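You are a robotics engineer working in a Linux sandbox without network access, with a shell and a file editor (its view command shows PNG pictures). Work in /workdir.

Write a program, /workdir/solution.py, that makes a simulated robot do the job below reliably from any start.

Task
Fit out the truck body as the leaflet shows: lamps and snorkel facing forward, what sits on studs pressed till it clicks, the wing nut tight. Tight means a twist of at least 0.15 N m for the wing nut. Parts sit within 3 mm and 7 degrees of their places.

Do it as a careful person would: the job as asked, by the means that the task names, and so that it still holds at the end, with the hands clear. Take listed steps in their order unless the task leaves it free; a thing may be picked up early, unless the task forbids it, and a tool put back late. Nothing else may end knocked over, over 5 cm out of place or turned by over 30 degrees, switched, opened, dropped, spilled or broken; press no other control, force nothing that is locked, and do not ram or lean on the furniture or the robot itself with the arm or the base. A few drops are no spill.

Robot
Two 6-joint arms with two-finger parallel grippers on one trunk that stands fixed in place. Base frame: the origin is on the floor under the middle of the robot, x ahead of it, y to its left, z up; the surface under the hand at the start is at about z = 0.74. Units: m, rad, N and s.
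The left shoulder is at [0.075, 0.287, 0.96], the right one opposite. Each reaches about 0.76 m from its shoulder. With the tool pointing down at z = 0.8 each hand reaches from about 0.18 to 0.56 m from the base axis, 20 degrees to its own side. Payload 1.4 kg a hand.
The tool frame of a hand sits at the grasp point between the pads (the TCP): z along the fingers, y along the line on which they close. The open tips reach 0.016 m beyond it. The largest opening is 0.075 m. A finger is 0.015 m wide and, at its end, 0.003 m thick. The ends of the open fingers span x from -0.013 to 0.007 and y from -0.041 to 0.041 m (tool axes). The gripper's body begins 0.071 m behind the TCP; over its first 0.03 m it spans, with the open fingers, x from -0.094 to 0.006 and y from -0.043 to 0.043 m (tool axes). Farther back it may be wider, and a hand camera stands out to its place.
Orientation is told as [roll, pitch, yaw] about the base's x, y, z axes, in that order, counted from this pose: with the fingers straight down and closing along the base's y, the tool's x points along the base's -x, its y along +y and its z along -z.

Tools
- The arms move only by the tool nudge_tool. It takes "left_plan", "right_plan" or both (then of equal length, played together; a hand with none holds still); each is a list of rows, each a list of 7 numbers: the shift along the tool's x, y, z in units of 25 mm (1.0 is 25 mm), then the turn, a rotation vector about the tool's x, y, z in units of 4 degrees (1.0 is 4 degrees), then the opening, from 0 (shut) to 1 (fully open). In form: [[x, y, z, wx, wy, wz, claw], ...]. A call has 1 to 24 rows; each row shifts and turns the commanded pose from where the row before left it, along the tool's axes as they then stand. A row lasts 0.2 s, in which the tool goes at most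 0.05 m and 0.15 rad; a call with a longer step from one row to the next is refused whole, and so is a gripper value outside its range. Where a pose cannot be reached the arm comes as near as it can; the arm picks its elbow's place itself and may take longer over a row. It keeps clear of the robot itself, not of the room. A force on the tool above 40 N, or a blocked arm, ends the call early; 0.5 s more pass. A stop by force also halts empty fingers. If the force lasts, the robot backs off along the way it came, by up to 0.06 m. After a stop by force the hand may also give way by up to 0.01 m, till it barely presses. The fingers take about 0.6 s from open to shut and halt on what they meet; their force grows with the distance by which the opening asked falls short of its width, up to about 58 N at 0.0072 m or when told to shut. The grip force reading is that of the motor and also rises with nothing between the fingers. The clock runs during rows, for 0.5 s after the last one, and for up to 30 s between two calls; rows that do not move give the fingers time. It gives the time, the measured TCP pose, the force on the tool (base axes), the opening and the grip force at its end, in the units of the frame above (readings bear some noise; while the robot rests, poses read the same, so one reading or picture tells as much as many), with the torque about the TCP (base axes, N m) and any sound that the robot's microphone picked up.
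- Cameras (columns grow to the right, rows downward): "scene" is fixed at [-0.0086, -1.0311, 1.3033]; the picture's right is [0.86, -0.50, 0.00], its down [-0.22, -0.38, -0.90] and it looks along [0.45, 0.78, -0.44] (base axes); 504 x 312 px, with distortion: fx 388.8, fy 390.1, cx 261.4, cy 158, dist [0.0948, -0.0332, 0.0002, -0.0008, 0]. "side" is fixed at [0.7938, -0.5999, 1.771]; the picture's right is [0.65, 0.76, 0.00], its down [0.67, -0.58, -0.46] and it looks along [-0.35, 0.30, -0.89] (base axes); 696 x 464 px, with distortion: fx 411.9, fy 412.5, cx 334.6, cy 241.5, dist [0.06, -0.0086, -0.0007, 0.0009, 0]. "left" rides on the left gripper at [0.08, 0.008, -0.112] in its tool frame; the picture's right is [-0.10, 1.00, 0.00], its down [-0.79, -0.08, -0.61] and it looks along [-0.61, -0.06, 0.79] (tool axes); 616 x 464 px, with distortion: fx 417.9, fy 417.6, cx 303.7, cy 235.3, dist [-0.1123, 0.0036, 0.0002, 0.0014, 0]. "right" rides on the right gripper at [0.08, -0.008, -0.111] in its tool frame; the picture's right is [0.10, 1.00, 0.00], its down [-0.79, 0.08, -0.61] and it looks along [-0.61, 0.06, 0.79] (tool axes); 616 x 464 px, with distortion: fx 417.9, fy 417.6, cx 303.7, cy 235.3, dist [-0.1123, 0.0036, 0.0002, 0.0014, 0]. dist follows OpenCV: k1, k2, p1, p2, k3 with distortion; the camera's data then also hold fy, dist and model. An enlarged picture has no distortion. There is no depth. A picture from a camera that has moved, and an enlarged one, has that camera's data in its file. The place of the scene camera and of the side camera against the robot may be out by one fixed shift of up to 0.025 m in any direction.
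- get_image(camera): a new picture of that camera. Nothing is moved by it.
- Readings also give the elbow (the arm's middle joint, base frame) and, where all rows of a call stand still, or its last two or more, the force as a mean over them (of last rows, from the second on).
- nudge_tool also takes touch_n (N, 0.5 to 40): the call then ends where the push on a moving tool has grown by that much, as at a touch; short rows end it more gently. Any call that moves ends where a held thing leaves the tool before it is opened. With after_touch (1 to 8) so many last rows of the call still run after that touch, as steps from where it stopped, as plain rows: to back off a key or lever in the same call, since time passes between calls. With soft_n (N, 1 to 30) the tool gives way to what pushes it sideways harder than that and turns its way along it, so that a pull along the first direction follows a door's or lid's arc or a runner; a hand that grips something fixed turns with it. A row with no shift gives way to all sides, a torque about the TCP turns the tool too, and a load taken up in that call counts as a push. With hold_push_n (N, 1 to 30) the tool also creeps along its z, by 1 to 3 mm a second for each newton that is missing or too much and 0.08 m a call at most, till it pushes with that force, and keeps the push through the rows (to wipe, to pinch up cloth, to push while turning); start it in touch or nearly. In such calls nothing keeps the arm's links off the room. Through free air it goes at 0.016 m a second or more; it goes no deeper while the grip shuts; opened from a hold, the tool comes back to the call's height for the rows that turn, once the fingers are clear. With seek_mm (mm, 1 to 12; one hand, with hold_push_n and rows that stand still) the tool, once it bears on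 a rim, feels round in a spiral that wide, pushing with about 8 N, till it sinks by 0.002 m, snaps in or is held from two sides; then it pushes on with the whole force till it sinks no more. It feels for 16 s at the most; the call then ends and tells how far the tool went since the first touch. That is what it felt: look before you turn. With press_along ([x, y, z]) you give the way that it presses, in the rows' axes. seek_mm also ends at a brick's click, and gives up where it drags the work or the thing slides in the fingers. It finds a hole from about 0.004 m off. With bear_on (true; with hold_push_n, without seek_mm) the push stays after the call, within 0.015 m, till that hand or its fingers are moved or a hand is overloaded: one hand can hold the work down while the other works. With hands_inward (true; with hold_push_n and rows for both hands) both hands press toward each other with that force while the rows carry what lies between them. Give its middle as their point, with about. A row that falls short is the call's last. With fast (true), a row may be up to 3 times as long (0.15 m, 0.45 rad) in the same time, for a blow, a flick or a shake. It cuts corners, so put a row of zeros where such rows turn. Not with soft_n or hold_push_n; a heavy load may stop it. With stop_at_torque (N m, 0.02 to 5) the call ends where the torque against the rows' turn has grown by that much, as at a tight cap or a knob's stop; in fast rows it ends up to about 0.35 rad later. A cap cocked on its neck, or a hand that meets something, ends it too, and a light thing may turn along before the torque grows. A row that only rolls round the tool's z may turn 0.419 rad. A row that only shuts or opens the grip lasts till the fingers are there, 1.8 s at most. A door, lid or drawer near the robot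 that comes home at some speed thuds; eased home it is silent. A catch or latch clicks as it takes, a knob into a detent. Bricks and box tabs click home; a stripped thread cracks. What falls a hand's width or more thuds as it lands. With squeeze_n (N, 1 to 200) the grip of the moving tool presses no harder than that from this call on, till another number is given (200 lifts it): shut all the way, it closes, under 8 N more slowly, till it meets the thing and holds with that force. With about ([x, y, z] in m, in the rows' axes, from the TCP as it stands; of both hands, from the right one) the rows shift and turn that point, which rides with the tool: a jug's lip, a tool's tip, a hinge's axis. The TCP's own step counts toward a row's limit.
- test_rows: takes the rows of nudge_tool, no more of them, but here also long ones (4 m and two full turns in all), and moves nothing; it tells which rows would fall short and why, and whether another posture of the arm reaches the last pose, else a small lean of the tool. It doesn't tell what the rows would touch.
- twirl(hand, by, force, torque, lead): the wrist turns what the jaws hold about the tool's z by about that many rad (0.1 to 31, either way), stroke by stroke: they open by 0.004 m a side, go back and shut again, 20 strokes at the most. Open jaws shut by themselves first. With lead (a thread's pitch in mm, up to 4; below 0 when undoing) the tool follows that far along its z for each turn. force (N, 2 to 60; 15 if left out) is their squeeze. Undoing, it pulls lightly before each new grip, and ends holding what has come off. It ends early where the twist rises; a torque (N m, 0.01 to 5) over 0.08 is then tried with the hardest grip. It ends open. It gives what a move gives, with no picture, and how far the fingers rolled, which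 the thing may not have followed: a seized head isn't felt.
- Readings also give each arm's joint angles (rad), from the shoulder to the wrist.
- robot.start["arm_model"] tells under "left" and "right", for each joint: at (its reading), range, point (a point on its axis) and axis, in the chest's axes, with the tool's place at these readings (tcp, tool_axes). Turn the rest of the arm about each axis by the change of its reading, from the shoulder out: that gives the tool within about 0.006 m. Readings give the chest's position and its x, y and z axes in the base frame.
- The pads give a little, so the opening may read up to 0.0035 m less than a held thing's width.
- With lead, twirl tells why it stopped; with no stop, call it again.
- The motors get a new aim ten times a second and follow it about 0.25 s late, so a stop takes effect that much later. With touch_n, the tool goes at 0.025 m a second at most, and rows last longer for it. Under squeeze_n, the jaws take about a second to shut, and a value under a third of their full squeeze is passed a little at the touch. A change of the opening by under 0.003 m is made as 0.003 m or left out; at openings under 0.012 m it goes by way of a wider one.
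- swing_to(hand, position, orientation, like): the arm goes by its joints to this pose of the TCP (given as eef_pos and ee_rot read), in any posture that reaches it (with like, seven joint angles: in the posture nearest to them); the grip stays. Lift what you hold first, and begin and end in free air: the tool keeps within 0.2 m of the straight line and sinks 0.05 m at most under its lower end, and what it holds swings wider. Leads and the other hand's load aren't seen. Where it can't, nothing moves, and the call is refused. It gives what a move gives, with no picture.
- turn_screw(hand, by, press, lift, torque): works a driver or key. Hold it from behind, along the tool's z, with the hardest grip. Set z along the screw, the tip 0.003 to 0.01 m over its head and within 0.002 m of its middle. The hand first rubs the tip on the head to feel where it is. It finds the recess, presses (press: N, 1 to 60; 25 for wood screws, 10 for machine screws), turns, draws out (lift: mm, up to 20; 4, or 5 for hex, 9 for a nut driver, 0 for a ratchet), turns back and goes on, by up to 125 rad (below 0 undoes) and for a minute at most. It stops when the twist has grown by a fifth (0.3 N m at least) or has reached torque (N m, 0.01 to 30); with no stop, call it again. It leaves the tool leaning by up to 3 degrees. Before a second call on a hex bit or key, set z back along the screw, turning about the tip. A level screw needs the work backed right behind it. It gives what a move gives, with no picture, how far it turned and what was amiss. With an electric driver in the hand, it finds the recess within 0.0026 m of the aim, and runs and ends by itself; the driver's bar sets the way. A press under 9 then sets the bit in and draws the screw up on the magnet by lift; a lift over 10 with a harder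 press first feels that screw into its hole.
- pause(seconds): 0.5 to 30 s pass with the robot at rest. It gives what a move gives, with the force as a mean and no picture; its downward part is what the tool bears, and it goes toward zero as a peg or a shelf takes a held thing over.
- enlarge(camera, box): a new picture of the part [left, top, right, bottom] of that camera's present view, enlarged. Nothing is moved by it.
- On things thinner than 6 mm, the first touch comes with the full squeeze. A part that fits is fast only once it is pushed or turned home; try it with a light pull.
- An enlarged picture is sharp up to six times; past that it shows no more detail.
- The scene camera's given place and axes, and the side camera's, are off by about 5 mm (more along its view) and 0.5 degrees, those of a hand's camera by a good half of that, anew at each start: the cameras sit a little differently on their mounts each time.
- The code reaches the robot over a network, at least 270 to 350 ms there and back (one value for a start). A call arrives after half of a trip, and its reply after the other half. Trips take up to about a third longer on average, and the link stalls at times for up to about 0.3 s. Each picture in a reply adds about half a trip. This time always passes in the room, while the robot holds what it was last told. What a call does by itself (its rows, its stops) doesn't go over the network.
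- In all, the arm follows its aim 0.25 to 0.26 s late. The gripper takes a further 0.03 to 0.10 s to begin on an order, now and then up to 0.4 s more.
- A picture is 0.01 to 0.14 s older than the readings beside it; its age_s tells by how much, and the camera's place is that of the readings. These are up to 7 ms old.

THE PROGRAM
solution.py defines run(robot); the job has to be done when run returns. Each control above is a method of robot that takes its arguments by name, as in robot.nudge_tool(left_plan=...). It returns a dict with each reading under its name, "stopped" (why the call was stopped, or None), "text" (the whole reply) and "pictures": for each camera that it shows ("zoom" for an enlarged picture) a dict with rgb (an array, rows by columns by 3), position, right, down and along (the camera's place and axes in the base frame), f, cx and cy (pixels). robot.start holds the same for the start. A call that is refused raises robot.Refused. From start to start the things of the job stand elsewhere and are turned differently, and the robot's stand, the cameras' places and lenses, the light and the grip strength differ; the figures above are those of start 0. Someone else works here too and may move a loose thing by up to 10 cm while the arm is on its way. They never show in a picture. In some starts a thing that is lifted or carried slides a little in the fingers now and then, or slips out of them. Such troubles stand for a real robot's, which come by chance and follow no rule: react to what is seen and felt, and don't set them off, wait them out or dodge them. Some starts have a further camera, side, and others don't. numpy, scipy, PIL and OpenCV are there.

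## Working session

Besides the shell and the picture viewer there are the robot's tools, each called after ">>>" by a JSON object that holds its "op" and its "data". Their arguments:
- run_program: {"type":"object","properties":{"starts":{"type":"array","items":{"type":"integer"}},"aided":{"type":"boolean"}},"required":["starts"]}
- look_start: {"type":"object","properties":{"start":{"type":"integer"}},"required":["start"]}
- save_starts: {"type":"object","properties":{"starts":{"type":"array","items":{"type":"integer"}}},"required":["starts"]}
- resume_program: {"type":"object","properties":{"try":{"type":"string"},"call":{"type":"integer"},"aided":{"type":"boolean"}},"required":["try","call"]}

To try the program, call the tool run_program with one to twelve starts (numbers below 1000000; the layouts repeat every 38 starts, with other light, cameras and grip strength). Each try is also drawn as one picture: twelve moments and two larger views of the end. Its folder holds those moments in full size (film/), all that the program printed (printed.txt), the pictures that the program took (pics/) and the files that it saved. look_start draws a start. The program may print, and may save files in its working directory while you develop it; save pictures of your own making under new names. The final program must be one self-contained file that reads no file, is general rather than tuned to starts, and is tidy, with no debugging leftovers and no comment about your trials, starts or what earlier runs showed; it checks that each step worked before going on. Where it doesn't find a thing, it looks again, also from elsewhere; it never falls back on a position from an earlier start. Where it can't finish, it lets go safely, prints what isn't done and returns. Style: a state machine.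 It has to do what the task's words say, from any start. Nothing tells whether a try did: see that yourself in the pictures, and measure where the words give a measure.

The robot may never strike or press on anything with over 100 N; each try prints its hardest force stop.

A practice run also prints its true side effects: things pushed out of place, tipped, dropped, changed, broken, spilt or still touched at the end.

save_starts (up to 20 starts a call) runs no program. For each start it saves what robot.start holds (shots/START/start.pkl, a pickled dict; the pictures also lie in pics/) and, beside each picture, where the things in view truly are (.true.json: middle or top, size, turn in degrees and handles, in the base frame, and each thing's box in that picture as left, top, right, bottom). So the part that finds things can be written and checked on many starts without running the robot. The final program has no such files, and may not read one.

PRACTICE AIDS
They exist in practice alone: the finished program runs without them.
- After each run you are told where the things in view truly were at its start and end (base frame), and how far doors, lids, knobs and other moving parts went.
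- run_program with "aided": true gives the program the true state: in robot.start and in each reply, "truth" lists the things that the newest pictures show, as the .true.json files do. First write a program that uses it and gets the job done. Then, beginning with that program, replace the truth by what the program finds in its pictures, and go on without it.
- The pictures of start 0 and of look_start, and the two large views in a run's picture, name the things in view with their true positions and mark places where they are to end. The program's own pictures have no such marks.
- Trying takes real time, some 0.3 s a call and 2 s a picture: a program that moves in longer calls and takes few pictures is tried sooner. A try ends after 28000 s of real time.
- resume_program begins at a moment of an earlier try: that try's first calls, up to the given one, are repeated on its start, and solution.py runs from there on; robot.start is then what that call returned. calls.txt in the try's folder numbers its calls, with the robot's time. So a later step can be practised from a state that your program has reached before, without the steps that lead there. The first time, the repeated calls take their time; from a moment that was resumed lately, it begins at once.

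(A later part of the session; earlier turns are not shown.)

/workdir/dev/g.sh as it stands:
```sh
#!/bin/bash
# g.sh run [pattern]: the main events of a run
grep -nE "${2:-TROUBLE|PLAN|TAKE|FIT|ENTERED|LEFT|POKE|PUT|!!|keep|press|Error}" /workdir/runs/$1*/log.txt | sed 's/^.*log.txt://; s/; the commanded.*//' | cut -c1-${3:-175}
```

>>> {"op": "run_program", "data": {"starts": [78,163,95,113,77,81,83,90], "aided": true}}

```text
start 78: the program ran to its end; ended at 3438 s after 1686 calls; force stops 0; side effects: none; picture: runs/059_start78/film.png
truly, at the start (base frame, m): truck body middle [0.411, -0.044, 0.818], turned -89.0 degrees; fuel can middle [0.55, 0.079, 0.763], turned -67.0 degrees; water can middle [0.576, 0.246, 0.763], turned 121.0 degrees; model extinguisher middle [0.23, 0.434, 0.763], turned -117.0 degrees; spare tyre middle [0.509, 0.364, 0.757], turned 22.0 degrees; roof rack middle [0.55, -0.423, 0.756], turned -121.0 degrees; spot lamp middle [0.39, -0.375, 0.747], turned -137.0 degrees; spot lamp middle [0.253, -0.127, 0.747], turned 36.0 degrees; spot lamp middle [0.367, -0.329, 0.747], turned 18.0 degrees; spot lamp middle [0.602, -0.217, 0.747], turned 121.0 degrees; recovery board middle [0.21, 0.04, 0.756], turned -72.0 degrees; recovery board middle [0.258, 0.056, 0.756], turned -72.0 degrees; cargo case middle [0.245, -0.198, 0.754], turned -2.0 degrees; snorkel middle [0.25, -0.491, 0.748], turned 116.0 degrees; winch middle [0.295, -0.367, 0.751], turned 128.0 degrees; bull bar middle [0.408, -0.527, 0.778], turned 9.0 degrees
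truly, at the end (base frame, m): truck body middle [0.433, -0.041, 0.818], turned -88.0 degrees; fuel can middle [0.375, 0.165, 0.827], turned -88.0 degrees; water can middle [0.376, 0.143, 0.827], turned 92.0 degrees; model extinguisher middle [0.377, 0.114, 0.827], turned -165.0 degrees; spare tyre middle [0.466, 0.116, 0.821], turned 20.0 degrees; roof rack middle [0.433, -0.034, 0.906], turned -88.0 degrees; spot lamp middle [0.491, -0.091, 0.916], turned -88.0 degrees; spot lamp middle [0.415, -0.093, 0.916], turned -90.0 degrees; spot lamp middle [0.453, -0.092, 0.916], turned -89.0 degrees; spot lamp middle [0.377, -0.095, 0.916], turned -89.0 degrees; recovery board middle [0.385, -0.024, 0.906], turned 92.0 degrees; recovery board middle [0.479, -0.022, 0.905], turned -88.0 degrees; cargo case middle [0.432, -0.023, 0.915], turned 92.0 degrees; snorkel middle [0.355, -0.14, 0.864], turned -88.0 degrees; winch middle [0.439, -0.268, 0.79], turned -88.0 degrees; bull bar middle [0.439, -0.268, 0.814], turned 92.0 degrees
Everything is fitted.
t 3437.6 cpu 285 pics 500 fitted 17 failures 3

start 163: the program ran to its end; ended at 3303 s after 1513 calls; force stops 0; side effects: none; picture: runs/059_start163/film.png
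truly, at the start (base frame, m): truck body middle [0.541, -0.135, 0.818], turned -84.0 degrees; fuel can middle [0.282, -0.117, 0.763], turned 53.0 degrees; water can middle [0.333, 0.106, 0.763], turned -124.0 degrees; model extinguisher middle [0.427, 0.227, 0.763], turned -42.0 degrees; spare tyre middle [0.602, 0.232, 0.757], turned -44.0 degrees; roof rack middle [0.53, -0.61, 0.756], turned -19.0 degrees; spot lamp middle [0.34, -0.129, 0.747], turned -47.0 degrees; spot lamp middle [0.346, -0.03, 0.747], turned -91.0 degrees; spot lamp middle [0.223, -0.248, 0.747], turned 24.0 degrees; spot lamp middle [0.193, -0.537, 0.747], turned -164.0 degrees; recovery board middle [0.207, -0.032, 0.756], turned -84.0 degrees; recovery board middle [0.257, -0.026, 0.756], turned -84.0 degrees; cargo case middle [0.227, -0.404, 0.754], turned -133.0 degrees; snorkel middle [0.27, -0.323, 0.748], turned -67.0 degrees; winch middle [0.378, -0.696, 0.751], turned -93.0 degrees; bull bar middle [0.311, -0.537, 0.748], turned -120.0 degrees
truly, at the end (base frame, m): truck body middle [0.51, -0.145, 0.818], turned -94.0 degrees; fuel can middle [0.473, 0.066, 0.827], turned -94.0 degrees; water can middle [0.472, 0.044, 0.827], turned 86.0 degrees; model extinguisher middle [0.469, 0.015, 0.827], turned -115.0 degrees; spare tyre middle [0.559, 0.008, 0.821], turned -110.0 degrees; roof rack middle [0.51, -0.138, 0.906], turned -94.0 degrees; spot lamp middle [0.563, -0.201, 0.916], turned -94.0 degrees; spot lamp middle [0.525, -0.198, 0.916], turned -95.0 degrees; spot lamp middle [0.449, -0.193, 0.916], turned -94.0 degrees; spot lamp middle [0.487, -0.195, 0.916], turned -95.0 degrees; recovery board middle [0.464, -0.124, 0.905], turned -95.0 degrees; recovery board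 middle [0.558, -0.131, 0.905], turned 86.0 degrees; cargo case middle [0.511, -0.127, 0.915], turned -94.0 degrees; snorkel middle [0.423, -0.236, 0.864], turned -92.0 degrees; winch middle [0.493, -0.372, 0.79], turned -96.0 degrees; bull bar middle [0.493, -0.372, 0.814], turned -94.0 degrees
Everything is fitted.
t 3303.0 cpu 260 pics 450 fitted 17 failures 0.5

start 95: the program ran to its end; ended at 3020 s after 1487 calls; force stops 0; side effects: none; picture: runs/059_start95/film.png
truly, at the start (base frame, m): truck body middle [0.415, -0.045, 0.818], turned -91.0 degrees; fuel can middle [0.226, 0.231, 0.763], turned 135.0 degrees; water can middle [0.38, 0.421, 0.763], turned -165.0 degrees; model extinguisher middle [0.278, -0.101, 0.763], turned 120.0 degrees; spare tyre middle [0.538, 0.337, 0.757], turned -104.0 degrees; roof rack middle [0.47, -0.429, 0.756], turned 125.0 degrees; spot lamp middle [0.216, -0.197, 0.747], turned -153.0 degrees; spot lamp middle [0.219, -0.094, 0.747], turned -69.0 degrees; spot lamp middle [0.242, -0.297, 0.747], turned 118.0 degrees; spot lamp middle [0.264, -0.209, 0.747], turned -89.0 degrees; recovery board middle [0.209, 0.122, 0.756], turned -81.0 degrees; recovery board middle [0.258, 0.13, 0.756], turned -81.0 degrees; cargo case middle [0.241, -0.016, 0.754], turned 119.0 degrees; snorkel middle [0.254, -0.429, 0.748], turned 151.0 degrees; winch middle [0.585, -0.227, 0.751], turned 150.0 degrees; bull bar middle [0.275, -0.552, 0.748], turned -102.0 degrees
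truly, at the end (base frame, m): truck body middle [0.433, -0.042, 0.818], turned -91.0 degrees; fuel can middle [0.385, 0.168, 0.827], turned -91.0 degrees; water can middle [0.385, 0.146, 0.827], turned 89.0 degrees; model extinguisher middle [0.384, 0.116, 0.827], turned -178.0 degrees; spare tyre middle [0.474, 0.113, 0.821], turned -50.0 degrees; roof rack middle [0.433, -0.034, 0.906], turned -91.0 degrees; spot lamp middle [0.412, -0.093, 0.916], turned -92.0 degrees; spot lamp middle [0.374, -0.092, 0.916], turned -92.0 degrees; spot lamp middle [0.488, -0.095, 0.916], turned -92.0 degrees; spot lamp middle [0.45, -0.094, 0.916], turned -93.0 degrees; recovery board middle [0.48, -0.025, 0.905], turned -91.0 degrees; recovery board middle [0.386, -0.023, 0.905], turned -91.0 degrees; cargo case middle [0.433, -0.024, 0.915], turned 88.0 degrees; snorkel middle [0.35, -0.137, 0.864], turned -92.0 degrees; winch middle [0.427, -0.269, 0.79], turned -91.0 degrees; bull bar middle [0.427, -0.269, 0.814], turned -92.0 degrees
Everything is fitted.
t 3019.5 cpu 258 pics 422 fitted 17 failures 0.5

start 113: the program ran to its end; ended at 3721 s after 1804 calls; force stops 0; side effects: none; picture: runs/059_start113/film.png
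truly, at the start (base frame, m): truck body middle [0.526, -0.114, 0.818], turned -91.0 degrees; fuel can middle [0.301, 0.245, 0.763], turned -14.0 degrees; water can middle [0.364, 0.372, 0.763], turned -71.0 degrees; model extinguisher middle [0.331, -0.266, 0.763], turned 110.0 degrees; spare tyre middle [0.557, 0.257, 0.757], turned -144.0 degrees; roof rack middle [0.742, -0.429, 0.756], turned 153.0 degrees; spot lamp middle [0.379, -0.325, 0.747], turned 108.0 degrees; spot lamp middle [0.686, -0.005, 0.747], turned -132.0 degrees; spot lamp middle [0.309, -0.093, 0.747], turned 79.0 degrees; spot lamp middle [0.468, -0.595, 0.747], turned -61.0 degrees; recovery board middle [0.311, 0.029, 0.756], turned -88.0 degrees; recovery board middle [0.361, 0.03, 0.756], turned -88.0 degrees; cargo case middle [0.351, -0.204, 0.754], turned 94.0 degrees; snorkel middle [0.376, -0.103, 0.748], turned -154.0 degrees; winch middle [0.317, -0.352, 0.751], turned -89.0 degrees; bull bar middle [0.426, -0.448, 0.748], turned 178.0 degrees
truly, at the end (base frame, m): truck body middle [0.527, -0.115, 0.818], turned -91.0 degrees; fuel can middle [0.479, 0.093, 0.827], turned 89.0 degrees; water can middle [0.479, 0.071, 0.827], turned -91.0 degrees; model extinguisher middle [0.477, 0.042, 0.827], turned -62.0 degrees; spare tyre middle [0.567, 0.04, 0.821], turned 174.0 degrees; roof rack middle [0.527, -0.107, 0.906], turned -91.0 degrees; spot lamp middle [0.583, -0.168, 0.916], turned -89.0 degrees; spot lamp middle [0.469, -0.166, 0.916], turned -91.0 degrees; spot lamp middle [0.545, -0.167, 0.916], turned -92.0 degrees; spot lamp middle [0.507, -0.166, 0.916], turned -91.0 degrees; recovery board middle [0.574, -0.098, 0.905], turned 89.0 degrees; recovery board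 middle [0.48, -0.096, 0.905], turned -91.0 degrees; cargo case middle [0.527, -0.097, 0.915], turned 89.0 degrees; snorkel middle [0.446, -0.211, 0.864], turned -91.0 degrees; winch middle [0.524, -0.342, 0.79], turned -91.0 degrees; bull bar middle [0.524, -0.342, 0.814], turned -91.0 degrees
Everything is fitted.
t 3720.4 cpu 285 pics 548 fitted 17 failures 0

start 77: the program ran to its end; ended at 3084 s after 1478 calls; force stops 0; side effects: none; picture: runs/059_start77/film.png
truly, at the start (base frame, m): truck body middle [0.472, -0.151, 0.818], turned -90.0 degrees; fuel can middle [0.324, 0.242, 0.763], turned -131.0 degrees; water can middle [0.408, 0.23, 0.763], turned 130.0 degrees; model extinguisher middle [0.369, 0.149, 0.763], turned -48.0 degrees; spare tyre middle [0.625, 0.171, 0.757], turned -67.0 degrees; roof rack middle [0.511, -0.575, 0.756], turned 11.0 degrees; spot lamp middle [0.318, 0.11, 0.747], turned 116.0 degrees; spot lamp middle [0.616, -0.206, 0.747], turned 33.0 degrees; spot lamp middle [0.28, -0.46, 0.747], turned 161.0 degrees; spot lamp middle [0.391, -0.473, 0.747], turned -79.0 degrees; recovery board middle [0.271, -0.077, 0.756], turned -58.0 degrees; recovery board middle [0.314, -0.05, 0.756], turned -58.0 degrees; cargo case middle [0.279, -0.369, 0.754], turned -160.0 degrees; snorkel middle [0.335, -0.338, 0.748], turned 147.0 degrees; winch middle [0.309, -0.636, 0.751], turned -117.0 degrees; bull bar middle [0.303, -0.548, 0.778], turned -90.0 degrees
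truly, at the end (base frame, m): truck body middle [0.504, -0.147, 0.818], turned -86.0 degrees; fuel can middle [0.438, 0.057, 0.827], turned 94.0 degrees; water can middle [0.44, 0.034, 0.827], turned 94.0 degrees; model extinguisher middle [0.441, 0.006, 0.827], turned -69.0 degrees; spare tyre middle [0.531, 0.011, 0.821], turned -67.0 degrees; roof rack middle [0.504, -0.14, 0.906], turned -86.0 degrees; spot lamp middle [0.527, -0.198, 0.916], turned -86.0 degrees; spot lamp middle [0.451, -0.203, 0.916], turned -85.0 degrees; spot lamp middle [0.565, -0.195, 0.916], turned -86.0 degrees; spot lamp middle [0.489, -0.2, 0.916], turned -86.0 degrees; recovery board middle [0.456, -0.133, 0.905], turned -86.0 degrees; recovery board middle [0.55, -0.126, 0.905], turned 94.0 degrees; cargo case middle [0.503, -0.129, 0.915], turned 94.0 degrees; snorkel middle [0.431, -0.249, 0.864], turned -86.0 degrees; winch middle [0.52, -0.374, 0.79], turned 93.0 degrees; bull bar middle [0.52, -0.374, 0.814], turned -86.0 degrees
Everything is fitted.
t 3083.9 cpu 234 pics 429 fitted 17 failures 1.5

start 81: the program ran to its end; ended at 3836 s after 1853 calls; force stops 0; side effects: none; picture: runs/059_start81/film.png
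truly, at the start (base frame, m): truck body middle [0.508, -0.018, 0.818], turned 93.0 degrees; fuel can middle [0.313, 0.492, 0.763], turned 51.0 degrees; water can middle [0.269, 0.428, 0.763], turned 125.0 degrees; model extinguisher middle [0.242, -0.082, 0.763], turned -92.0 degrees; spare tyre middle [0.44, 0.325, 0.757], turned -72.0 degrees; roof rack middle [0.64, -0.41, 0.756], turned 74.0 degrees; spot lamp middle [0.287, -0.176, 0.747], turned -45.0 degrees; spot lamp middle [0.201, -0.303, 0.747], turned -142.0 degrees; spot lamp middle [0.213, -0.012, 0.747], turned 32.0 degrees; spot lamp middle [0.365, -0.152, 0.747], turned -100.0 degrees; recovery board middle [0.298, 0.112, 0.756], turned -94.0 degrees; recovery board middle [0.348, 0.108, 0.756], turned -94.0 degrees; cargo case middle [0.292, -0.011, 0.754], turned -90.0 degrees; snorkel middle [0.344, -0.299, 0.748], turned 174.0 degrees; winch middle [0.389, -0.437, 0.751], turned 110.0 degrees; bull bar middle [0.327, -0.44, 0.748], turned -175.0 degrees
truly, at the end (base frame, m): truck body middle [0.525, -0.015, 0.818], turned 93.0 degrees; fuel can middle [0.589, -0.219, 0.827], turned -87.0 degrees; water can middle [0.587, -0.198, 0.827], turned -87.0 degrees; model extinguisher middle [0.586, -0.169, 0.827], turned -62.0 degrees; spare tyre middle [0.495, -0.173, 0.821], turned -113.0 degrees; roof rack middle [0.525, -0.023, 0.906], turned 93.0 degrees; spot lamp middle [0.503, 0.035, 0.916], turned 94.0 degrees; spot lamp middle [0.465, 0.033, 0.916], turned 94.0 degrees; spot lamp middle [0.579, 0.04, 0.916], turned 94.0 degrees; spot lamp middle [0.541, 0.037, 0.916], turned 94.0 degrees; recovery board middle [0.573, -0.031, 0.905], turned -87.0 degrees; recovery board middle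 [0.479, -0.036, 0.905], turned 93.0 degrees; cargo case middle [0.526, -0.033, 0.915], turned 94.0 degrees; snorkel middle [0.599, 0.086, 0.864], turned 92.0 degrees; winch middle [0.512, 0.211, 0.79], turned 94.0 degrees; bull bar middle [0.512, 0.211, 0.814], turned 93.0 degrees
Everything is fitted.
t 3836.2 cpu 287 pics 532 fitted 17 failures 4.5

start 83: the program ran to its end; ended at 3172 s after 1313 calls; force stops 0; side effects: none; picture: runs/059_start83/film.png
truly, at the start (base frame, m): truck body middle [0.564, -0.01, 0.818], turned -94.0 degrees; fuel can middle [0.434, 0.487, 0.763], turned 64.0 degrees; water can middle [0.428, 0.372, 0.763], turned 143.0 degrees; model extinguisher middle [0.321, -0.008, 0.763], turned 125.0 degrees; spare tyre middle [0.653, 0.332, 0.757], turned 148.0 degrees; roof rack middle [0.541, -0.412, 0.756], turned 179.0 degrees; spot lamp middle [0.252, 0.037, 0.747], turned 178.0 degrees; spot lamp middle [0.298, -0.298, 0.747], turned 46.0 degrees; spot lamp middle [0.287, -0.229, 0.747], turned -137.0 degrees; spot lamp middle [0.285, -0.075, 0.747], turned -128.0 degrees; recovery board middle [0.359, 0.132, 0.756], turned -73.0 degrees; recovery board middle [0.407, 0.146, 0.756], turned -73.0 degrees; cargo case middle [0.375, -0.205, 0.754], turned -165.0 degrees; snorkel middle [0.435, -0.095, 0.748], turned -107.0 degrees; winch middle [0.397, -0.391, 0.751], turned -149.0 degrees; bull bar middle [0.272, -0.508, 0.748], turned -118.0 degrees
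truly, at the end (base frame, m): truck body middle [0.38, 0.047, 0.818], turned -97.0 degrees; fuel can middle [0.352, 0.26, 0.827], turned 83.0 degrees; water can middle [0.35, 0.238, 0.827], turned 83.0 degrees; spare tyre middle [0.435, 0.197, 0.821], turned 161.0 degrees; roof rack middle [0.431, 0.04, 0.904], turned -91.0 degrees; spot lamp middle [0.282, -0.377, 0.747], turned -82.0 degrees; spot lamp middle [0.298, -0.298, 0.747], turned 46.0 degrees; spot lamp middle [0.287, -0.229, 0.747], turned -137.0 degrees; spot lamp middle [0.388, 0.462, 0.754], turned -145.0 degrees; recovery board middle [0.306, 0.448, 0.744], turned -63.0 degrees; recovery board middle [0.506, 0.396, 0.744], turned -44.0 degrees; cargo case middle [0.297, 0.554, 0.754], turned -87.0 degrees; snorkel middle [0.289, -0.04, 0.864], turned -96.0 degrees; winch middle [0.354, -0.179, 0.79], turned -96.0 degrees; bull bar middle [0.354, -0.179, 0.814], turned 84.0 degrees; cool box middle [0.343, 0.164, 0.822], turned -96.0 degrees
t 3171.5 cpu 744 pics 450 fitted 9 failures 16.0

start 90: the program ran to its end; ended at 3340 s after 1602 calls; force stops 0; side effects: none; picture: runs/059_start90/film.png
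truly, at the start (base frame, m): truck body middle [0.467, -0.247, 0.818], turned -87.0 degrees; fuel can middle [0.628, 0.021, 0.763], turned 53.0 degrees; water can middle [0.315, -0.161, 0.763], turned -80.0 degrees; model extinguisher middle [0.545, 0.228, 0.763], turned 74.0 degrees; spare tyre middle [0.313, 0.284, 0.757], turned 80.0 degrees; roof rack middle [0.546, -0.646, 0.756], turned -160.0 degrees; spot lamp middle [0.253, -0.17, 0.747], turned 170.0 degrees; spot lamp middle [0.263, -0.276, 0.747], turned -32.0 degrees; spot lamp middle [0.289, -0.427, 0.747], turned -64.0 degrees; spot lamp middle [0.296, -0.593, 0.747], turned 5.0 degrees; recovery board middle [0.272, -0.079, 0.756], turned -83.0 degrees; recovery board middle [0.322, -0.072, 0.756], turned -83.0 degrees; cargo case middle [0.309, -0.222, 0.754], turned -171.0 degrees; snorkel middle [0.31, -0.683, 0.748], turned 10.0 degrees; winch middle [0.617, -0.305, 0.751], turned -77.0 degrees; bull bar middle [0.382, -0.65, 0.748], turned -170.0 degrees
truly, at the end (base frame, m): truck body middle [0.483, -0.246, 0.818], turned -88.0 degrees; fuel can middle [0.422, -0.04, 0.827], turned -87.0 degrees; water can middle [0.423, -0.062, 0.827], turned -86.0 degrees; model extinguisher middle [0.424, -0.091, 0.827], turned 109.0 degrees; spare tyre middle [0.514, -0.088, 0.821], turned -104.0 degrees; roof rack middle [0.483, -0.238, 0.906], turned -88.0 degrees; spot lamp middle [0.428, -0.3, 0.916], turned -88.0 degrees; spot lamp middle [0.466, -0.298, 0.916], turned -88.0 degrees; spot lamp middle [0.504, -0.296, 0.916], turned -88.0 degrees; spot lamp middle [0.542, -0.295, 0.916], turned -90.0 degrees; recovery board middle [0.435, -0.23, 0.905], turned -88.0 degrees; recovery board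 middle [0.529, -0.225, 0.905], turned 93.0 degrees; cargo case middle [0.482, -0.228, 0.915], turned -88.0 degrees; snorkel middle [0.407, -0.346, 0.864], turned -87.0 degrees; winch middle [0.493, -0.472, 0.79], turned -88.0 degrees; bull bar middle [0.493, -0.472, 0.814], turned -87.0 degrees
Everything is fitted.
t 3339.5 cpu 268 pics 493 fitted 17 failures 0
```

```bash
cd /workdir && ls runs | tail -10 && wc -l src/*.py && dev/g.sh 059_start83 'TROUBLE|TAKE|FIT|LEFT' 220 | head -80
```

```text
058_start73
058_start75
059_start113
059_start163
059_start77
059_start78
059_start81
059_start83
059_start90
059_start95
   192 src/a_geometry.py
   213 src/b_shapes.py
   392 src/c_vision.py
   203 src/d_arm.py
   230 src/e_parts.py
   391 src/f_world.py
   273 src/g_motion.py
   337 src/h_survey.py
   350 src/i_plan.py
   392 src/j_hands.py
   222 src/k_job.py
  3195 total
192:  94.2 TAKE board left (0, 0, 5) [0 1 0] lean 0.39 q [-0.58 0.66 1.83 0.65 1.59 0.66]
237: 159.6 TAKE board left (0, 0, 5) [0 1 0] lean 7.51 q [-0.45 0.68 1.78 0.59 1.68 0.78]
282: 213.2 TAKE pallet left (-16, 0, 9) [1 0 0] lean 7.41 q [-0.38 0.62 1.93 0.49 1.51 -0.71]
324: 268.2 TAKE snorkel right (0, 0, 42) [1 0 0] lean 40.28 q [0.67 0.64 2.04 0.03 2.10 0.82]
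365: 347.9 TAKE case left (0, 0, 21) [1 0 0] lean 30.26 q [-0.98 1.21 0.83 0.59 1.76 0.23]
410: 423.9 TAKE extinguisher left (0, 0, 28) [0 1 0] lean 0.04 q [-0.75 0.75 1.64 0.75 1.60 -1.38]
454: 490.4 TAKE nut left (0, 0, 13) [0 1 0] lean 1.03 q [-0.06 0.69 1.82 0.65 1.59 1.27]
491: 550.8 TAKE lamp left (2.5, 0, 18.6) [0 0.97 0.26] lean 37.53 q [-0.69 0.85 1.87 0.28 2.24 -1.85]
530: 615.6 TAKE lamp right (2.5, 0, 18.6) [0 1 0] lean 7.64 q [0.88 0.84 1.57 0.80 1.42 0.99]
566: 686.6 TAKE truck left (-105, -92.4, 80) [0 1 0] lean 0.05 q [-0.34 0.81 1.31 1.02 1.59 -1.88]
634: 759.0 TAKE rack right (0, -76.8, 29.3) [0 1 0] lean 15.38 q [-0.08 0.93 1.29 0.67 1.52 -0.10]
659: 789.0 FIT rack right lean 15.21 q [0.99 0.72 1.08 1.12 1.41 -0.53]
764: 893.7 LEFT rack True False [-0.11 2.82 -3.64 1.66 5.23 -6.85] TRUE [14.4, 0.2, 5.2] c [0.399, 0.089, 0.906] yaw -98.0 tilt 0 z [0.89, 0.922]
765: 893.7 TROUBLE check the rack does not sit in its place
769: 898.9 TAKE rack left (0, -76.8, 29.3) [0 1 0] lean 2.53 q [-0.77 0.26 1.78 1.06 1.62 0.95]
782: 924.8 TROUBLE fetch the rack is not where it was
978:1084.2 TAKE water can left (0, 0, 33) [1 0 0] lean 15.09 q [0.20 0.58 1.90 0.46 1.40 -0.75]
1020:1156.7 TAKE truck left (-105, -92.4, 80) [0 1 0] lean 0.08 q [-0.25 0.13 2.36 0.65 1.58 -1.79]
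1048:1194.9 TROUBLE choose no rack was found
1225:1349.1 TROUBLE choose no rack was found
1421:1596.5 TROUBLE choose no rack was found
1580:1808.9 TROUBLE choose no free place for the rack was found
1585:1808.9 TROUBLE choose no free place for the rack was found
1590:1808.9 TROUBLE choose no free place for the rack was found
1595:1808.9 TROUBLE choose no free place for the rack was found
1600:1808.9 TROUBLE choose no free place for the rack was found
1604:1808.9 TAKE snorkel right (0, 0, 22) [0.00 1 0] lean 7.54 q [-0.05 0.51 2.07 0.46 1.62 0.59]
1617:1864.1 TROUBLE fetch the snorkel is not where it was
1635:1873.1 TAKE snorkel right (0, 0, 22) [-0.71 0.71 0] lean 15.33 q [0.01 0.87 1.54 1.01 1.56 -0.12]
1655:1903.7 FIT snorkel right lean 14.30 q [1.13 0.72 1.41 1.13 1.75 -1.17]
1683:1942.4 LEFT snorkel True True [1.18 -0.51 3.98 -1.11 -0.04 0.02] TRUE [0.9, 3.0, -1.9] c [0.293, 0.023, 0.864] yaw -94.0 tilt 0 z [0.828, 0.899]
1686:1942.4 TAKE winch right (0, 0, 18) [0 1 0] lean 48.56 q [-0.55 0.47 2.45 -0.25 0.82 -0.94]
1709:1979.6 FIT winch right lean 44.63 q [0.09 0.57 2.31 0.11 0.77 1.78]
1734:2016.5 LEFT winch True True [-0.30 -0.13 0.86 -0.21 1.55 0.55] TRUE [2.8, 3.0, 0.3] c [0.363, -0.113, 0.79] yaw -94.0 tilt 0 z [0.776, 0.803]
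1737:2016.5 TAKE bull bar right (0, 0, 40.5) [0 0 1] lean 7.56 q [-0.81 0.62 1.96 0.61 1.42 -0.36]
1773:2065.6 TAKE bull bar right (0, -62, 48) [0 1 0] lean 43.49 q [-0.01 0.45 2.52 -0.48 1.94 0.42]
1810:2121.4 TAKE bull bar right (0, 0, 72.1) [0.94 0 -0.34] lean 19.15 q [-0.58 0.65 1.67 1.00 1.27 -0.57]
1833:2148.3 FIT bull bar right lean 18.63 q [0.34 0.46 1.82 0.75 1.23 0.40]
1899:2204.0 LEFT bull bar True True [0.58 -1.37 -2.39 -2.85 -1.46 0.85] TRUE [1.6, 2.2, 3.4] c [0.363, -0.113, 0.814] yaw 86.0 tilt 0 z [0.776, 0.852]
1902:2204.0 TAKE water can left (0, 0, 33) [1 0 0] lean 15.12 q [0.27 1.05 1.02 0.81 1.59 0.01]
1924:2231.1 FIT water can left lean 15.30 q [0.02 0.12 2.27 0.49 1.60 0.07]
1960:2269.4 LEFT water can True False [0.05 0.26 0.48 0.44 0.34 -0.11] TRUE [0.8, 2.4, 0.6] c [0.344, 0.303, 0.827] yaw 85.0 tilt 0 z [0.804, 0.85]
1963:2269.4 TAKE fuel can left (0, 0, 31) [0 1 0] lean 0.04 q [0.53 0.90 1.33 0.91 1.57 -0.62]
1988:2296.9 FIT fuel can left lean 0.72 q [0.25 0.26 2.11 0.79 1.58 -1.27]
2016:2328.7 LEFT fuel can True False [-1.48 0.91 2.16 0.53 0.28 -0.36] TRUE [2.0, 3.2, -1.3] c [0.346, 0.324, 0.827] yaw 85.0 tilt 0 z [0.804, 0.85]
2019:2328.7 TAKE cooler left (0, 0, 28) [0 1 0] lean 0.24 q [0.76 0.78 1.59 0.78 1.57 -1.13]
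2041:2352.0 FIT cooler left lean 0.58 q [-0.08 0.22 2.18 0.76 1.58 -1.60]
2080:2391.8 LEFT cooler True True [-0.60 0.34 0.36 0.49 0.34 0.33] TRUE -
2083:2391.8 TAKE extinguisher left (0, 0, 28) [0 1 0] lean 7.53 q [0.41 0.58 1.92 0.65 1.44 -1.60]
2107:2417.9 FIT extinguisher left lean 6.25 q [-0.17 0.20 2.19 0.75 1.69 1.44]
2144:2462.3 LEFT extinguisher True False [-0.46 -0.72 1.84 -0.89 -0.34 -0.29] TRUE [0.8, 1.8, -1.6] c [0.341, 0.274, 0.827] yaw -95.0 tilt 0 z [0.804, 0.851]
2147:2462.3 TAKE tyre left (0, 0, 28) [0 1 0] lean 29.70 q [0.09 1.22 0.75 0.69 1.78 0.32]
2171:2492.7 FIT tyre left lean 31.53 q [-0.08 0.22 2.23 0.14 1.59 -0.05]
2204:2528.3 LEFT tyre True False [-1.07 -0.20 1.03 -0.13 0.66 -2.49] TRUE [2.2, 1.8, -0.0] c [0.431, 0.265, 0.821] yaw 163.0 tilt 0 z [0.804, 0.838]
2209:2528.3 TAKE nut left [-1.18 -3.91 9.64] [-0.24 0.70 -0.68] lean 10.86 q [0.62 0.98 1.24 0.80 1.72 0.87]
2246:2587.6 TAKE nut left (-3, 0, 13) [-0.16 0.99 0] lean 17.04 q [0.77 0.98 1.34 0.99 1.81 -0.46]
2283:2643.1 TAKE nut left (0, 0, 13) [0 1 0] lean 1.32 q [0.68 0.78 1.64 0.70 1.57 -0.28]
2304:2669.2 FIT nut left lean 0.60 q [0.03 0.48 1.71 0.96 1.57 -1.49]
2334:2692.0 LEFT nut True False [0.01 0.11 6.63 0.06 0.26 0.05] TRUE -
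2465:3104.0 TROUBLE choose no free place for the rack was found
2469:3127.3 TAKE truck left (-105, 92.4, 80) [0 1 0] lean 7.58 q [-0.16 0.72 1.43 1.01 1.45 -1.68]
2511:3171.5 TROUBLE choose no free place for the rack was found
2516:3171.5 TROUBLE choose no free place for the rack was found
2521:3171.5 TROUBLE choose no free place for the rack was found
2526:3171.5 TROUBLE choose no free place for the rack was found
2531:3171.5 TROUBLE choose no free place for the rack was found
```

```bash
cd /workdir && sed -n 655,800p runs/059_start83/log.txt | cut -c1-230
```

```text
 789.0    grid right 0.87 1034.74 2.76
 789.0    see right rack wide 0.79 428.07 2.24 [-0.30 0.59 -0.43 -0.18 -0.43 0.22]
 789.0    -> v135_789_right.jpg
 789.0   in hand [-0.59 -0.49 -0.86 -0.23 0.21 -0.13] [0.47 0.22 0.43 0.25 0.25 0.28]
 789.0 FIT rack right lean 15.21 q [0.99 0.72 1.08 1.12 1.41 -0.53]
 812.5    grid right 0.72 420.74 4.29
 812.5    see right truck wide 0.72 218.21 3.20 [-3.98 1.86 0.81 0.48 -0.01 0.57]
 812.5    see right rack  0.80 323.00 3.58 [-0.13 -0.47 -0.74 -0.65 0.22 -0.27]
 812.5    see right pallet  0.85 495.49 3.31 [-0.92 -3.51 1.66 -0.21 0.12 -0.05]
 812.5    see right case  0.88 60.39 1.66 [0.59 -0.45 0.06 0.05 0.02 0.59]
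 812.5    see right fuel can  0.85 93.08 0.63 [0.56 0.31 -0.19 0.48 0.12 0.17]
 812.5    -> v136_812_right.jpg
 812.5    grid right 0.70 453.13 0.24
 812.5    see right rack  0.77 416.71 1.41 [-0.06 -0.17 -0.11 -0.28 -0.12 0.01]
 812.5    -> v137_812_right.jpg
 812.5   hover 13.03 [8.14 -4.98 37.45 -0.94 -0.87 -0.88] [1.04 0.38 0.70 0.18 0.19 0.44]
 817.6    grid right 0.71 463.47 1.05
 817.6    see right truck  0.83 385.66 8.60 [1.94 0.32 0.21 0.21 0.21 -0.48]
 817.6    see right rack  0.63 393.63 11.91 [0.16 0.05 -0.15 -0.19 -0.78 0.50]
 817.6    -> v138_817_right.jpg
 817.6   hover 3.00 [2.26 -1.20 7.77 -0.42 -1.34 0.51] [0.56 0.27 0.67 0.16 0.18 0.19]
 820.2     trim 3.00 [0 -2 -3 -11 0 10] [0 -0 -6 -9 -0 7]
 820.2   settled 1 0.57
 820.2    grid right 0.67 461.21 0.55
 820.2    see right truck  0.84 391.99 3.16 [-0.04 0.17 -0.02 0.13 0.23 0.05]
 820.2    see right rack  0.63 391.31 16.27 [0.23 0.21 -0.20 0.22 -0.88 0.22]
 820.2    -> v139_820_right.jpg
 820.2   hover 0.61 [-0.82 0.35 10.20 -0.04 -0.91 0.17] [0.48 0.22 0.59 0.14 0.15 0.16]
 823.5   landed [-0.96 -1.26 6.26 -0.47 -1.26 0.40] F [-4.20 -5 1.40]
 825.3    feel 3.37 0.32 drag 1.05 urge 14.00 sunk -0.10
 827.0    feel -1.44 -0.17 drag 1.11 urge 15.97 sunk 0.56
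 828.8    feel 7.88 0.95 drag 1.37 urge 19.82 sunk 0.73
 830.5    feel 3.29 0.25 drag 0.98 urge 18.91 sunk 2.41
 832.2    feel 8.67 0.77 drag 1.71 urge 23.70 sunk 2.37
 837.0    grid right 0.72 394.45 1.39
 837.0    see right truck  0.69 167.20 4.01 [-0.41 0.57 0.47 0.12 0.04 0.20]
 837.0    see right rack  0.55 436.32 3.81 [-0.48 0.39 0.39 -0.01 -0.35 0.08]
 837.0    -> v140_837_right.jpg
 837.0   hover 7.06 [-1.00 -6.90 9.39 -2.29 -1.67 0.39] [0.55 0.32 0.65 0.24 0.25 0.23]
 840.4    grid right 0.66 410.45 0.53
 840.4    see right truck  0.73 403.91 4.05 [-0.26 0.26 -0.00 0.28 0.22 -0.08]
 840.4    see right rack  0.50 401.46 14.73 [-0.92 0.16 0.20 0.37 -0.10 1.07]
 840.4    -> v141_840_right.jpg
 840.4   hover 1.69 [-0.49 -1.22 7.62 -0.39 -0.20 0.50] [0.49 0.28 0.67 0.19 0.20 0.18]
 843.2     trim 1.69 [0 -4 0 0 7 6] [0 1 -2 1 6 7]
 843.2   settled 1 0.43
 843.2    grid right 0.68 474.30 1.09
 843.2    see right truck  0.72 416.78 2.43 [-0.11 0.24 -0.16 0.20 0.11 -0.10]
 843.2    see right rack  0.52 417.49 7.19 [-0.69 0.43 -0.12 0.36 -0.00 0.51]
 843.2    -> v142_843_right.jpg
 843.2   hover 0.50 [0.40 -0.41 8.20 -0.05 -0.33 0.24] [0.43 0.23 0.58 0.16 0.16 0.15]
 846.5   landed [0.42 -1.98 4.51 -0.52 -0.61 0.41] F [-4.50 -6.90 2.30]
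 848.3    feel 3.98 -1.11 drag 1.05 urge 14.00 sunk -0.04
 850.0    feel -0.19 -1.57 drag 1.08 urge 15.58 sunk 0.98
 851.8    feel 9.80 -1.10 drag 1.49 urge 19.39 sunk 3.31
 856.4    grid right 0.67 439.86 1.19
 856.4    see right truck  0.51 178.91 0.29 [-0.02 0.05 -0.17 -0.00 0.01 -0.04]
 856.4    see right rack  0.50 417.63 13.54 [-0.10 0.15 1.35 1.40 -1.02 -0.15]
 856.4    -> v143_856_right.jpg
 856.4   hover 7.71 [-0.42 -7.97 11.25 -0.49 -2.44 0.63] [0.51 0.32 0.67 0.25 0.25 0.22]
 859.5    grid right 0.69 418.72 0.90
 859.5    see right truck  0.73 357.65 1.78 [-0.14 0.30 0.21 0.25 0.04 -0.04]
 859.5    see right rack  0.47 397.75 3.48 [0.56 -0.10 0.68 -0.11 0.01 -0.18]
 859.5    -> v144_859_right.jpg
 859.5   hover 1.30 [0.37 -1.36 8.09 -0.39 0.17 0.13] [0.49 0.30 0.66 0.20 0.20 0.17]
 862.3     trim 1.30 [0 -2 0 0 5 5] [0 -1 -0 -0 5 1]
 862.3   settled 1 0.68
 862.3    grid right 0.68 429.65 0.27
 862.3    see right truck  0.72 378.81 0.86 [-0.07 0.01 -0.20 0.10 0.09 -0.03]
 862.3    see right rack  0.44 398.88 2.58 [0.31 -0.28 0.28 0.15 0.03 -0.14]
 862.3    -> v145_862_right.jpg
 862.3    grid right 0.65 435.93 0.42
 862.3    see right rack  0.42 400.29 4.37 [0.61 -0.16 0.64 -0.01 -0.35 0.22]
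 862.3    -> v146_862_right.jpg
 862.3    grid right 0.67 407.92 0.24
 862.3    see right rack wide 0.57 375.24 7.09 [-4.80 3.29 6.05 12.53 8.93 -1.73]
 862.3    -> v147_862_right.jpg
 862.3   hover 9.89 [-4.25 2.90 14.81 12.39 8.99 -1.76] [0.57 0.31 0.66 0.27 0.26 0.24]
 866.8     trim 9.89 [-30 75 -99 116 -74 -59] [-27 68 -106 113 -75 -54]
 868.5     trim 6.85 [-11 54 -88 84 -20 -8] [-12 52 -92 78 -26 -11]
 870.2     trim 5.68 [-4 39 -73 67 -5 0] [-2 35 -67 63 -7 1]
 872.0     trim 4.05 [0 37 -69 51 5 3] [2 37 -72 59 2 4]
 873.7     trim 3.88 [0 33 -63 38 5 0] [0 22 -45 31 -0 -0]
 873.7   settled 5 3.61
 873.7    grid right 0.65 289.09 0.84
 873.7    see right truck  0.76 100.59 2.30 [1.60 0.18 1.35 0.09 -0.03 0.01]
 873.7    see right rack  0.57 394.27 29.15 [-1.97 0.48 0.01 0.76 1.01 0.04]
 873.7    -> v148_873_right.jpg
 873.7   hover 3.75 [1.67 -3.21 2.78 3.39 4.47 0.07] [0.51 0.38 0.71 0.22 0.22 0.18]
 877.6     trim 3.65 [0 21 -44 28 8 -2] [-0 28 -49 30 7 -1]
 879.2     trim 2.94 [0 14 -36 26 0 0] [0 25 -67 41 -0 -1]
 882.0     trim 2.68 [0 5 0 0 0 4] [-0 9 -1 1 0 6]
 883.8     trim 2.61 [0 0 0 0 0 -2] [-1 -1 2 -1 -0 -1]
 885.4     trim 2.62 [0 0 0 0 -2 -1] [1 1 -2 2 -1 -4]
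 885.4   settled 5 2.58
 885.4    grid right 0.60 359.79 0.36
 885.4    see right truck  0.79 101.71 2.82 [0.52 0.51 0.67 -0.01 0.03 0.05]
 885.4    see right rack  0.57 425.53 18.97 [-0.22 0.09 1.29 0.95 0.20 0.05]
 885.4    -> v149_885_right.jpg
 888.7   landed [2.58 -3.64 -1.68 2.80 3.04 0.10] F [2.10 0.70 5.10]
 888.7 ENTERED rack 2
 893.7    grid right 0.72 280.90 1.22
 893.7    see right truck  0.73 245.41 9.98 [2.70 -0.13 1.11 -0.01 0.24 0.13]
 893.7    see right rack wide 0.32 438.65 2.71 [0.67 -0.55 -1.05 -1.17 -0.59 -1.58]
 893.7    -> v150_893_right.jpg
 893.7    grid right 0.71 289.18 0.40
 893.7    see right truck  0.73 231.64 7.23 [2.60 -0.18 1.51 -0.01 0.09 0.06]
 893.7    see right rack wide 0.48 424.82 12.91 [-1.99 6.60 -3.11 -1.03 1.99 -6.96]
 893.7    -> v151_893_right.jpg
 893.7 LEFT rack True False [-0.11 2.82 -3.64 1.66 5.23 -6.85] TRUE [14.4, 0.2, 5.2] c [0.399, 0.089, 0.906] yaw -98.0 tilt 0 z [0.89, 0.922]
 893.7 TROUBLE check the rack does not sit in its place
 898.9 == keep 431 0  wall 584 cpu 115 span [-0.20 -0.65 0.35 0.65]
 898.9 BERTH [0.38 0.08] [0.38 0.08] []
 898.9 PLAN rack direct 0.17 best 0.17 further 0.00 take 0.06 final 0.07 1
 898.9 TAKE rack left (0, -76.8, 29.3) [0 1 0] lean 2.53 q [-0.77 0.26 1.78 1.06 1.62 0.95]
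 924.8    grid left 0.85 847.40 5.42
 924.8    see left truck  0.78 593.37 22.91 [1.48 -0.07 0.82 0.30 0.28 0.09]
 924.8    see left rack  0.17 453.93 10.14 [-0.11 0.53 -0.86 0.65 0.27 0.61]
 924.8    -> v152_924_left.jpg
 924.8    grid left 0.84 957.67 2.80
 924.8    see left truck  0.77 623.27 6.07 [0.14 0.27 0.27 0.17 0.19 0.05]
 924.8    see left rack  0.17 513.05 13.50 [-0.36 0.66 0.14 1.15 -0.07 -0.07]
 924.8    -> v153_924_left.jpg
 924.8    grid left 0.84 955.92 2.15
 924.8    see left truck  0.77 625.25 4.38 [0.15 0.22 0.07 0.14 0.12 0.07]
 924.8    see left rack wide 0.18 525.72 2.71 [-0.05 0.89 0.18 1.73 0.06 0.14]
 924.8    -> v154_924_left.jpg
 924.8 TROUBLE fetch the rack is not where it was
 924.8 scan right [0.45 -0.15 1.99 1.17 1.54 -0.53] 12.75 100.82 ['rack']
 936.9    grid right 0.92 1341.31 3.40
 936.9    see right truck  0.70 1959.02 3.99 [0.78 -0.44 0.46 0.03 0.05 -0.04]
 936.9    see right leaflet  0.84 145.86 0.16 [0.83 0.17 -0.17 -0.02 -0.00 0.21]
 936.9    see right snorkel  0.91 20.89 1.41 [4.06 2.46 5.42 0.81 -1.06 -0.90]
 936.9    see right board  0.83 242.44 1.63 [1.72 -1.68 -1.61 0.08 0.12 -0.08]
 936.9    see right lamp  0.69 86.70 1.35 [3.76 -0.00 -1.05 0.19 -0.03 0.74]
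 936.9    see right case  0.70 99.38 1.73 [-6.55 0.65 -2.82 -0.22 -0.49 0.55]
 936.9    case 37
 936.9   identify right ('rack', 'tyre', 'snorkel') [0.18 -0.16 0.75] rack q 0.63 l 1.36 shown 0.32 room 40.00 [0.14 -0.15 0.76]
 936.9    -> v155_936_right.jpg
 936.9    case 38
 936.9   identify right ('rack', 'tyre', 'snorkel') [0.34 -0.16 0.75] rack q 0.40 l 1.02 shown 0.10 room -28.00 [0.36 -0.10 0.76]
 936.9    -> v156_936_right.jpg
 936.9    -> v157_936_right.jpg
 936.9 scan right [-0.09 -0.14 2.01 1.31 1.54 -0.66] 11.00 95.42 ['rack']
 949.5    grid right 0.90 2054.94 2.94
 949.5    see right truck  0.72 906.58 7.73 [2.14 -0.81 2.01 -0.10 0.01 -0.08]
```

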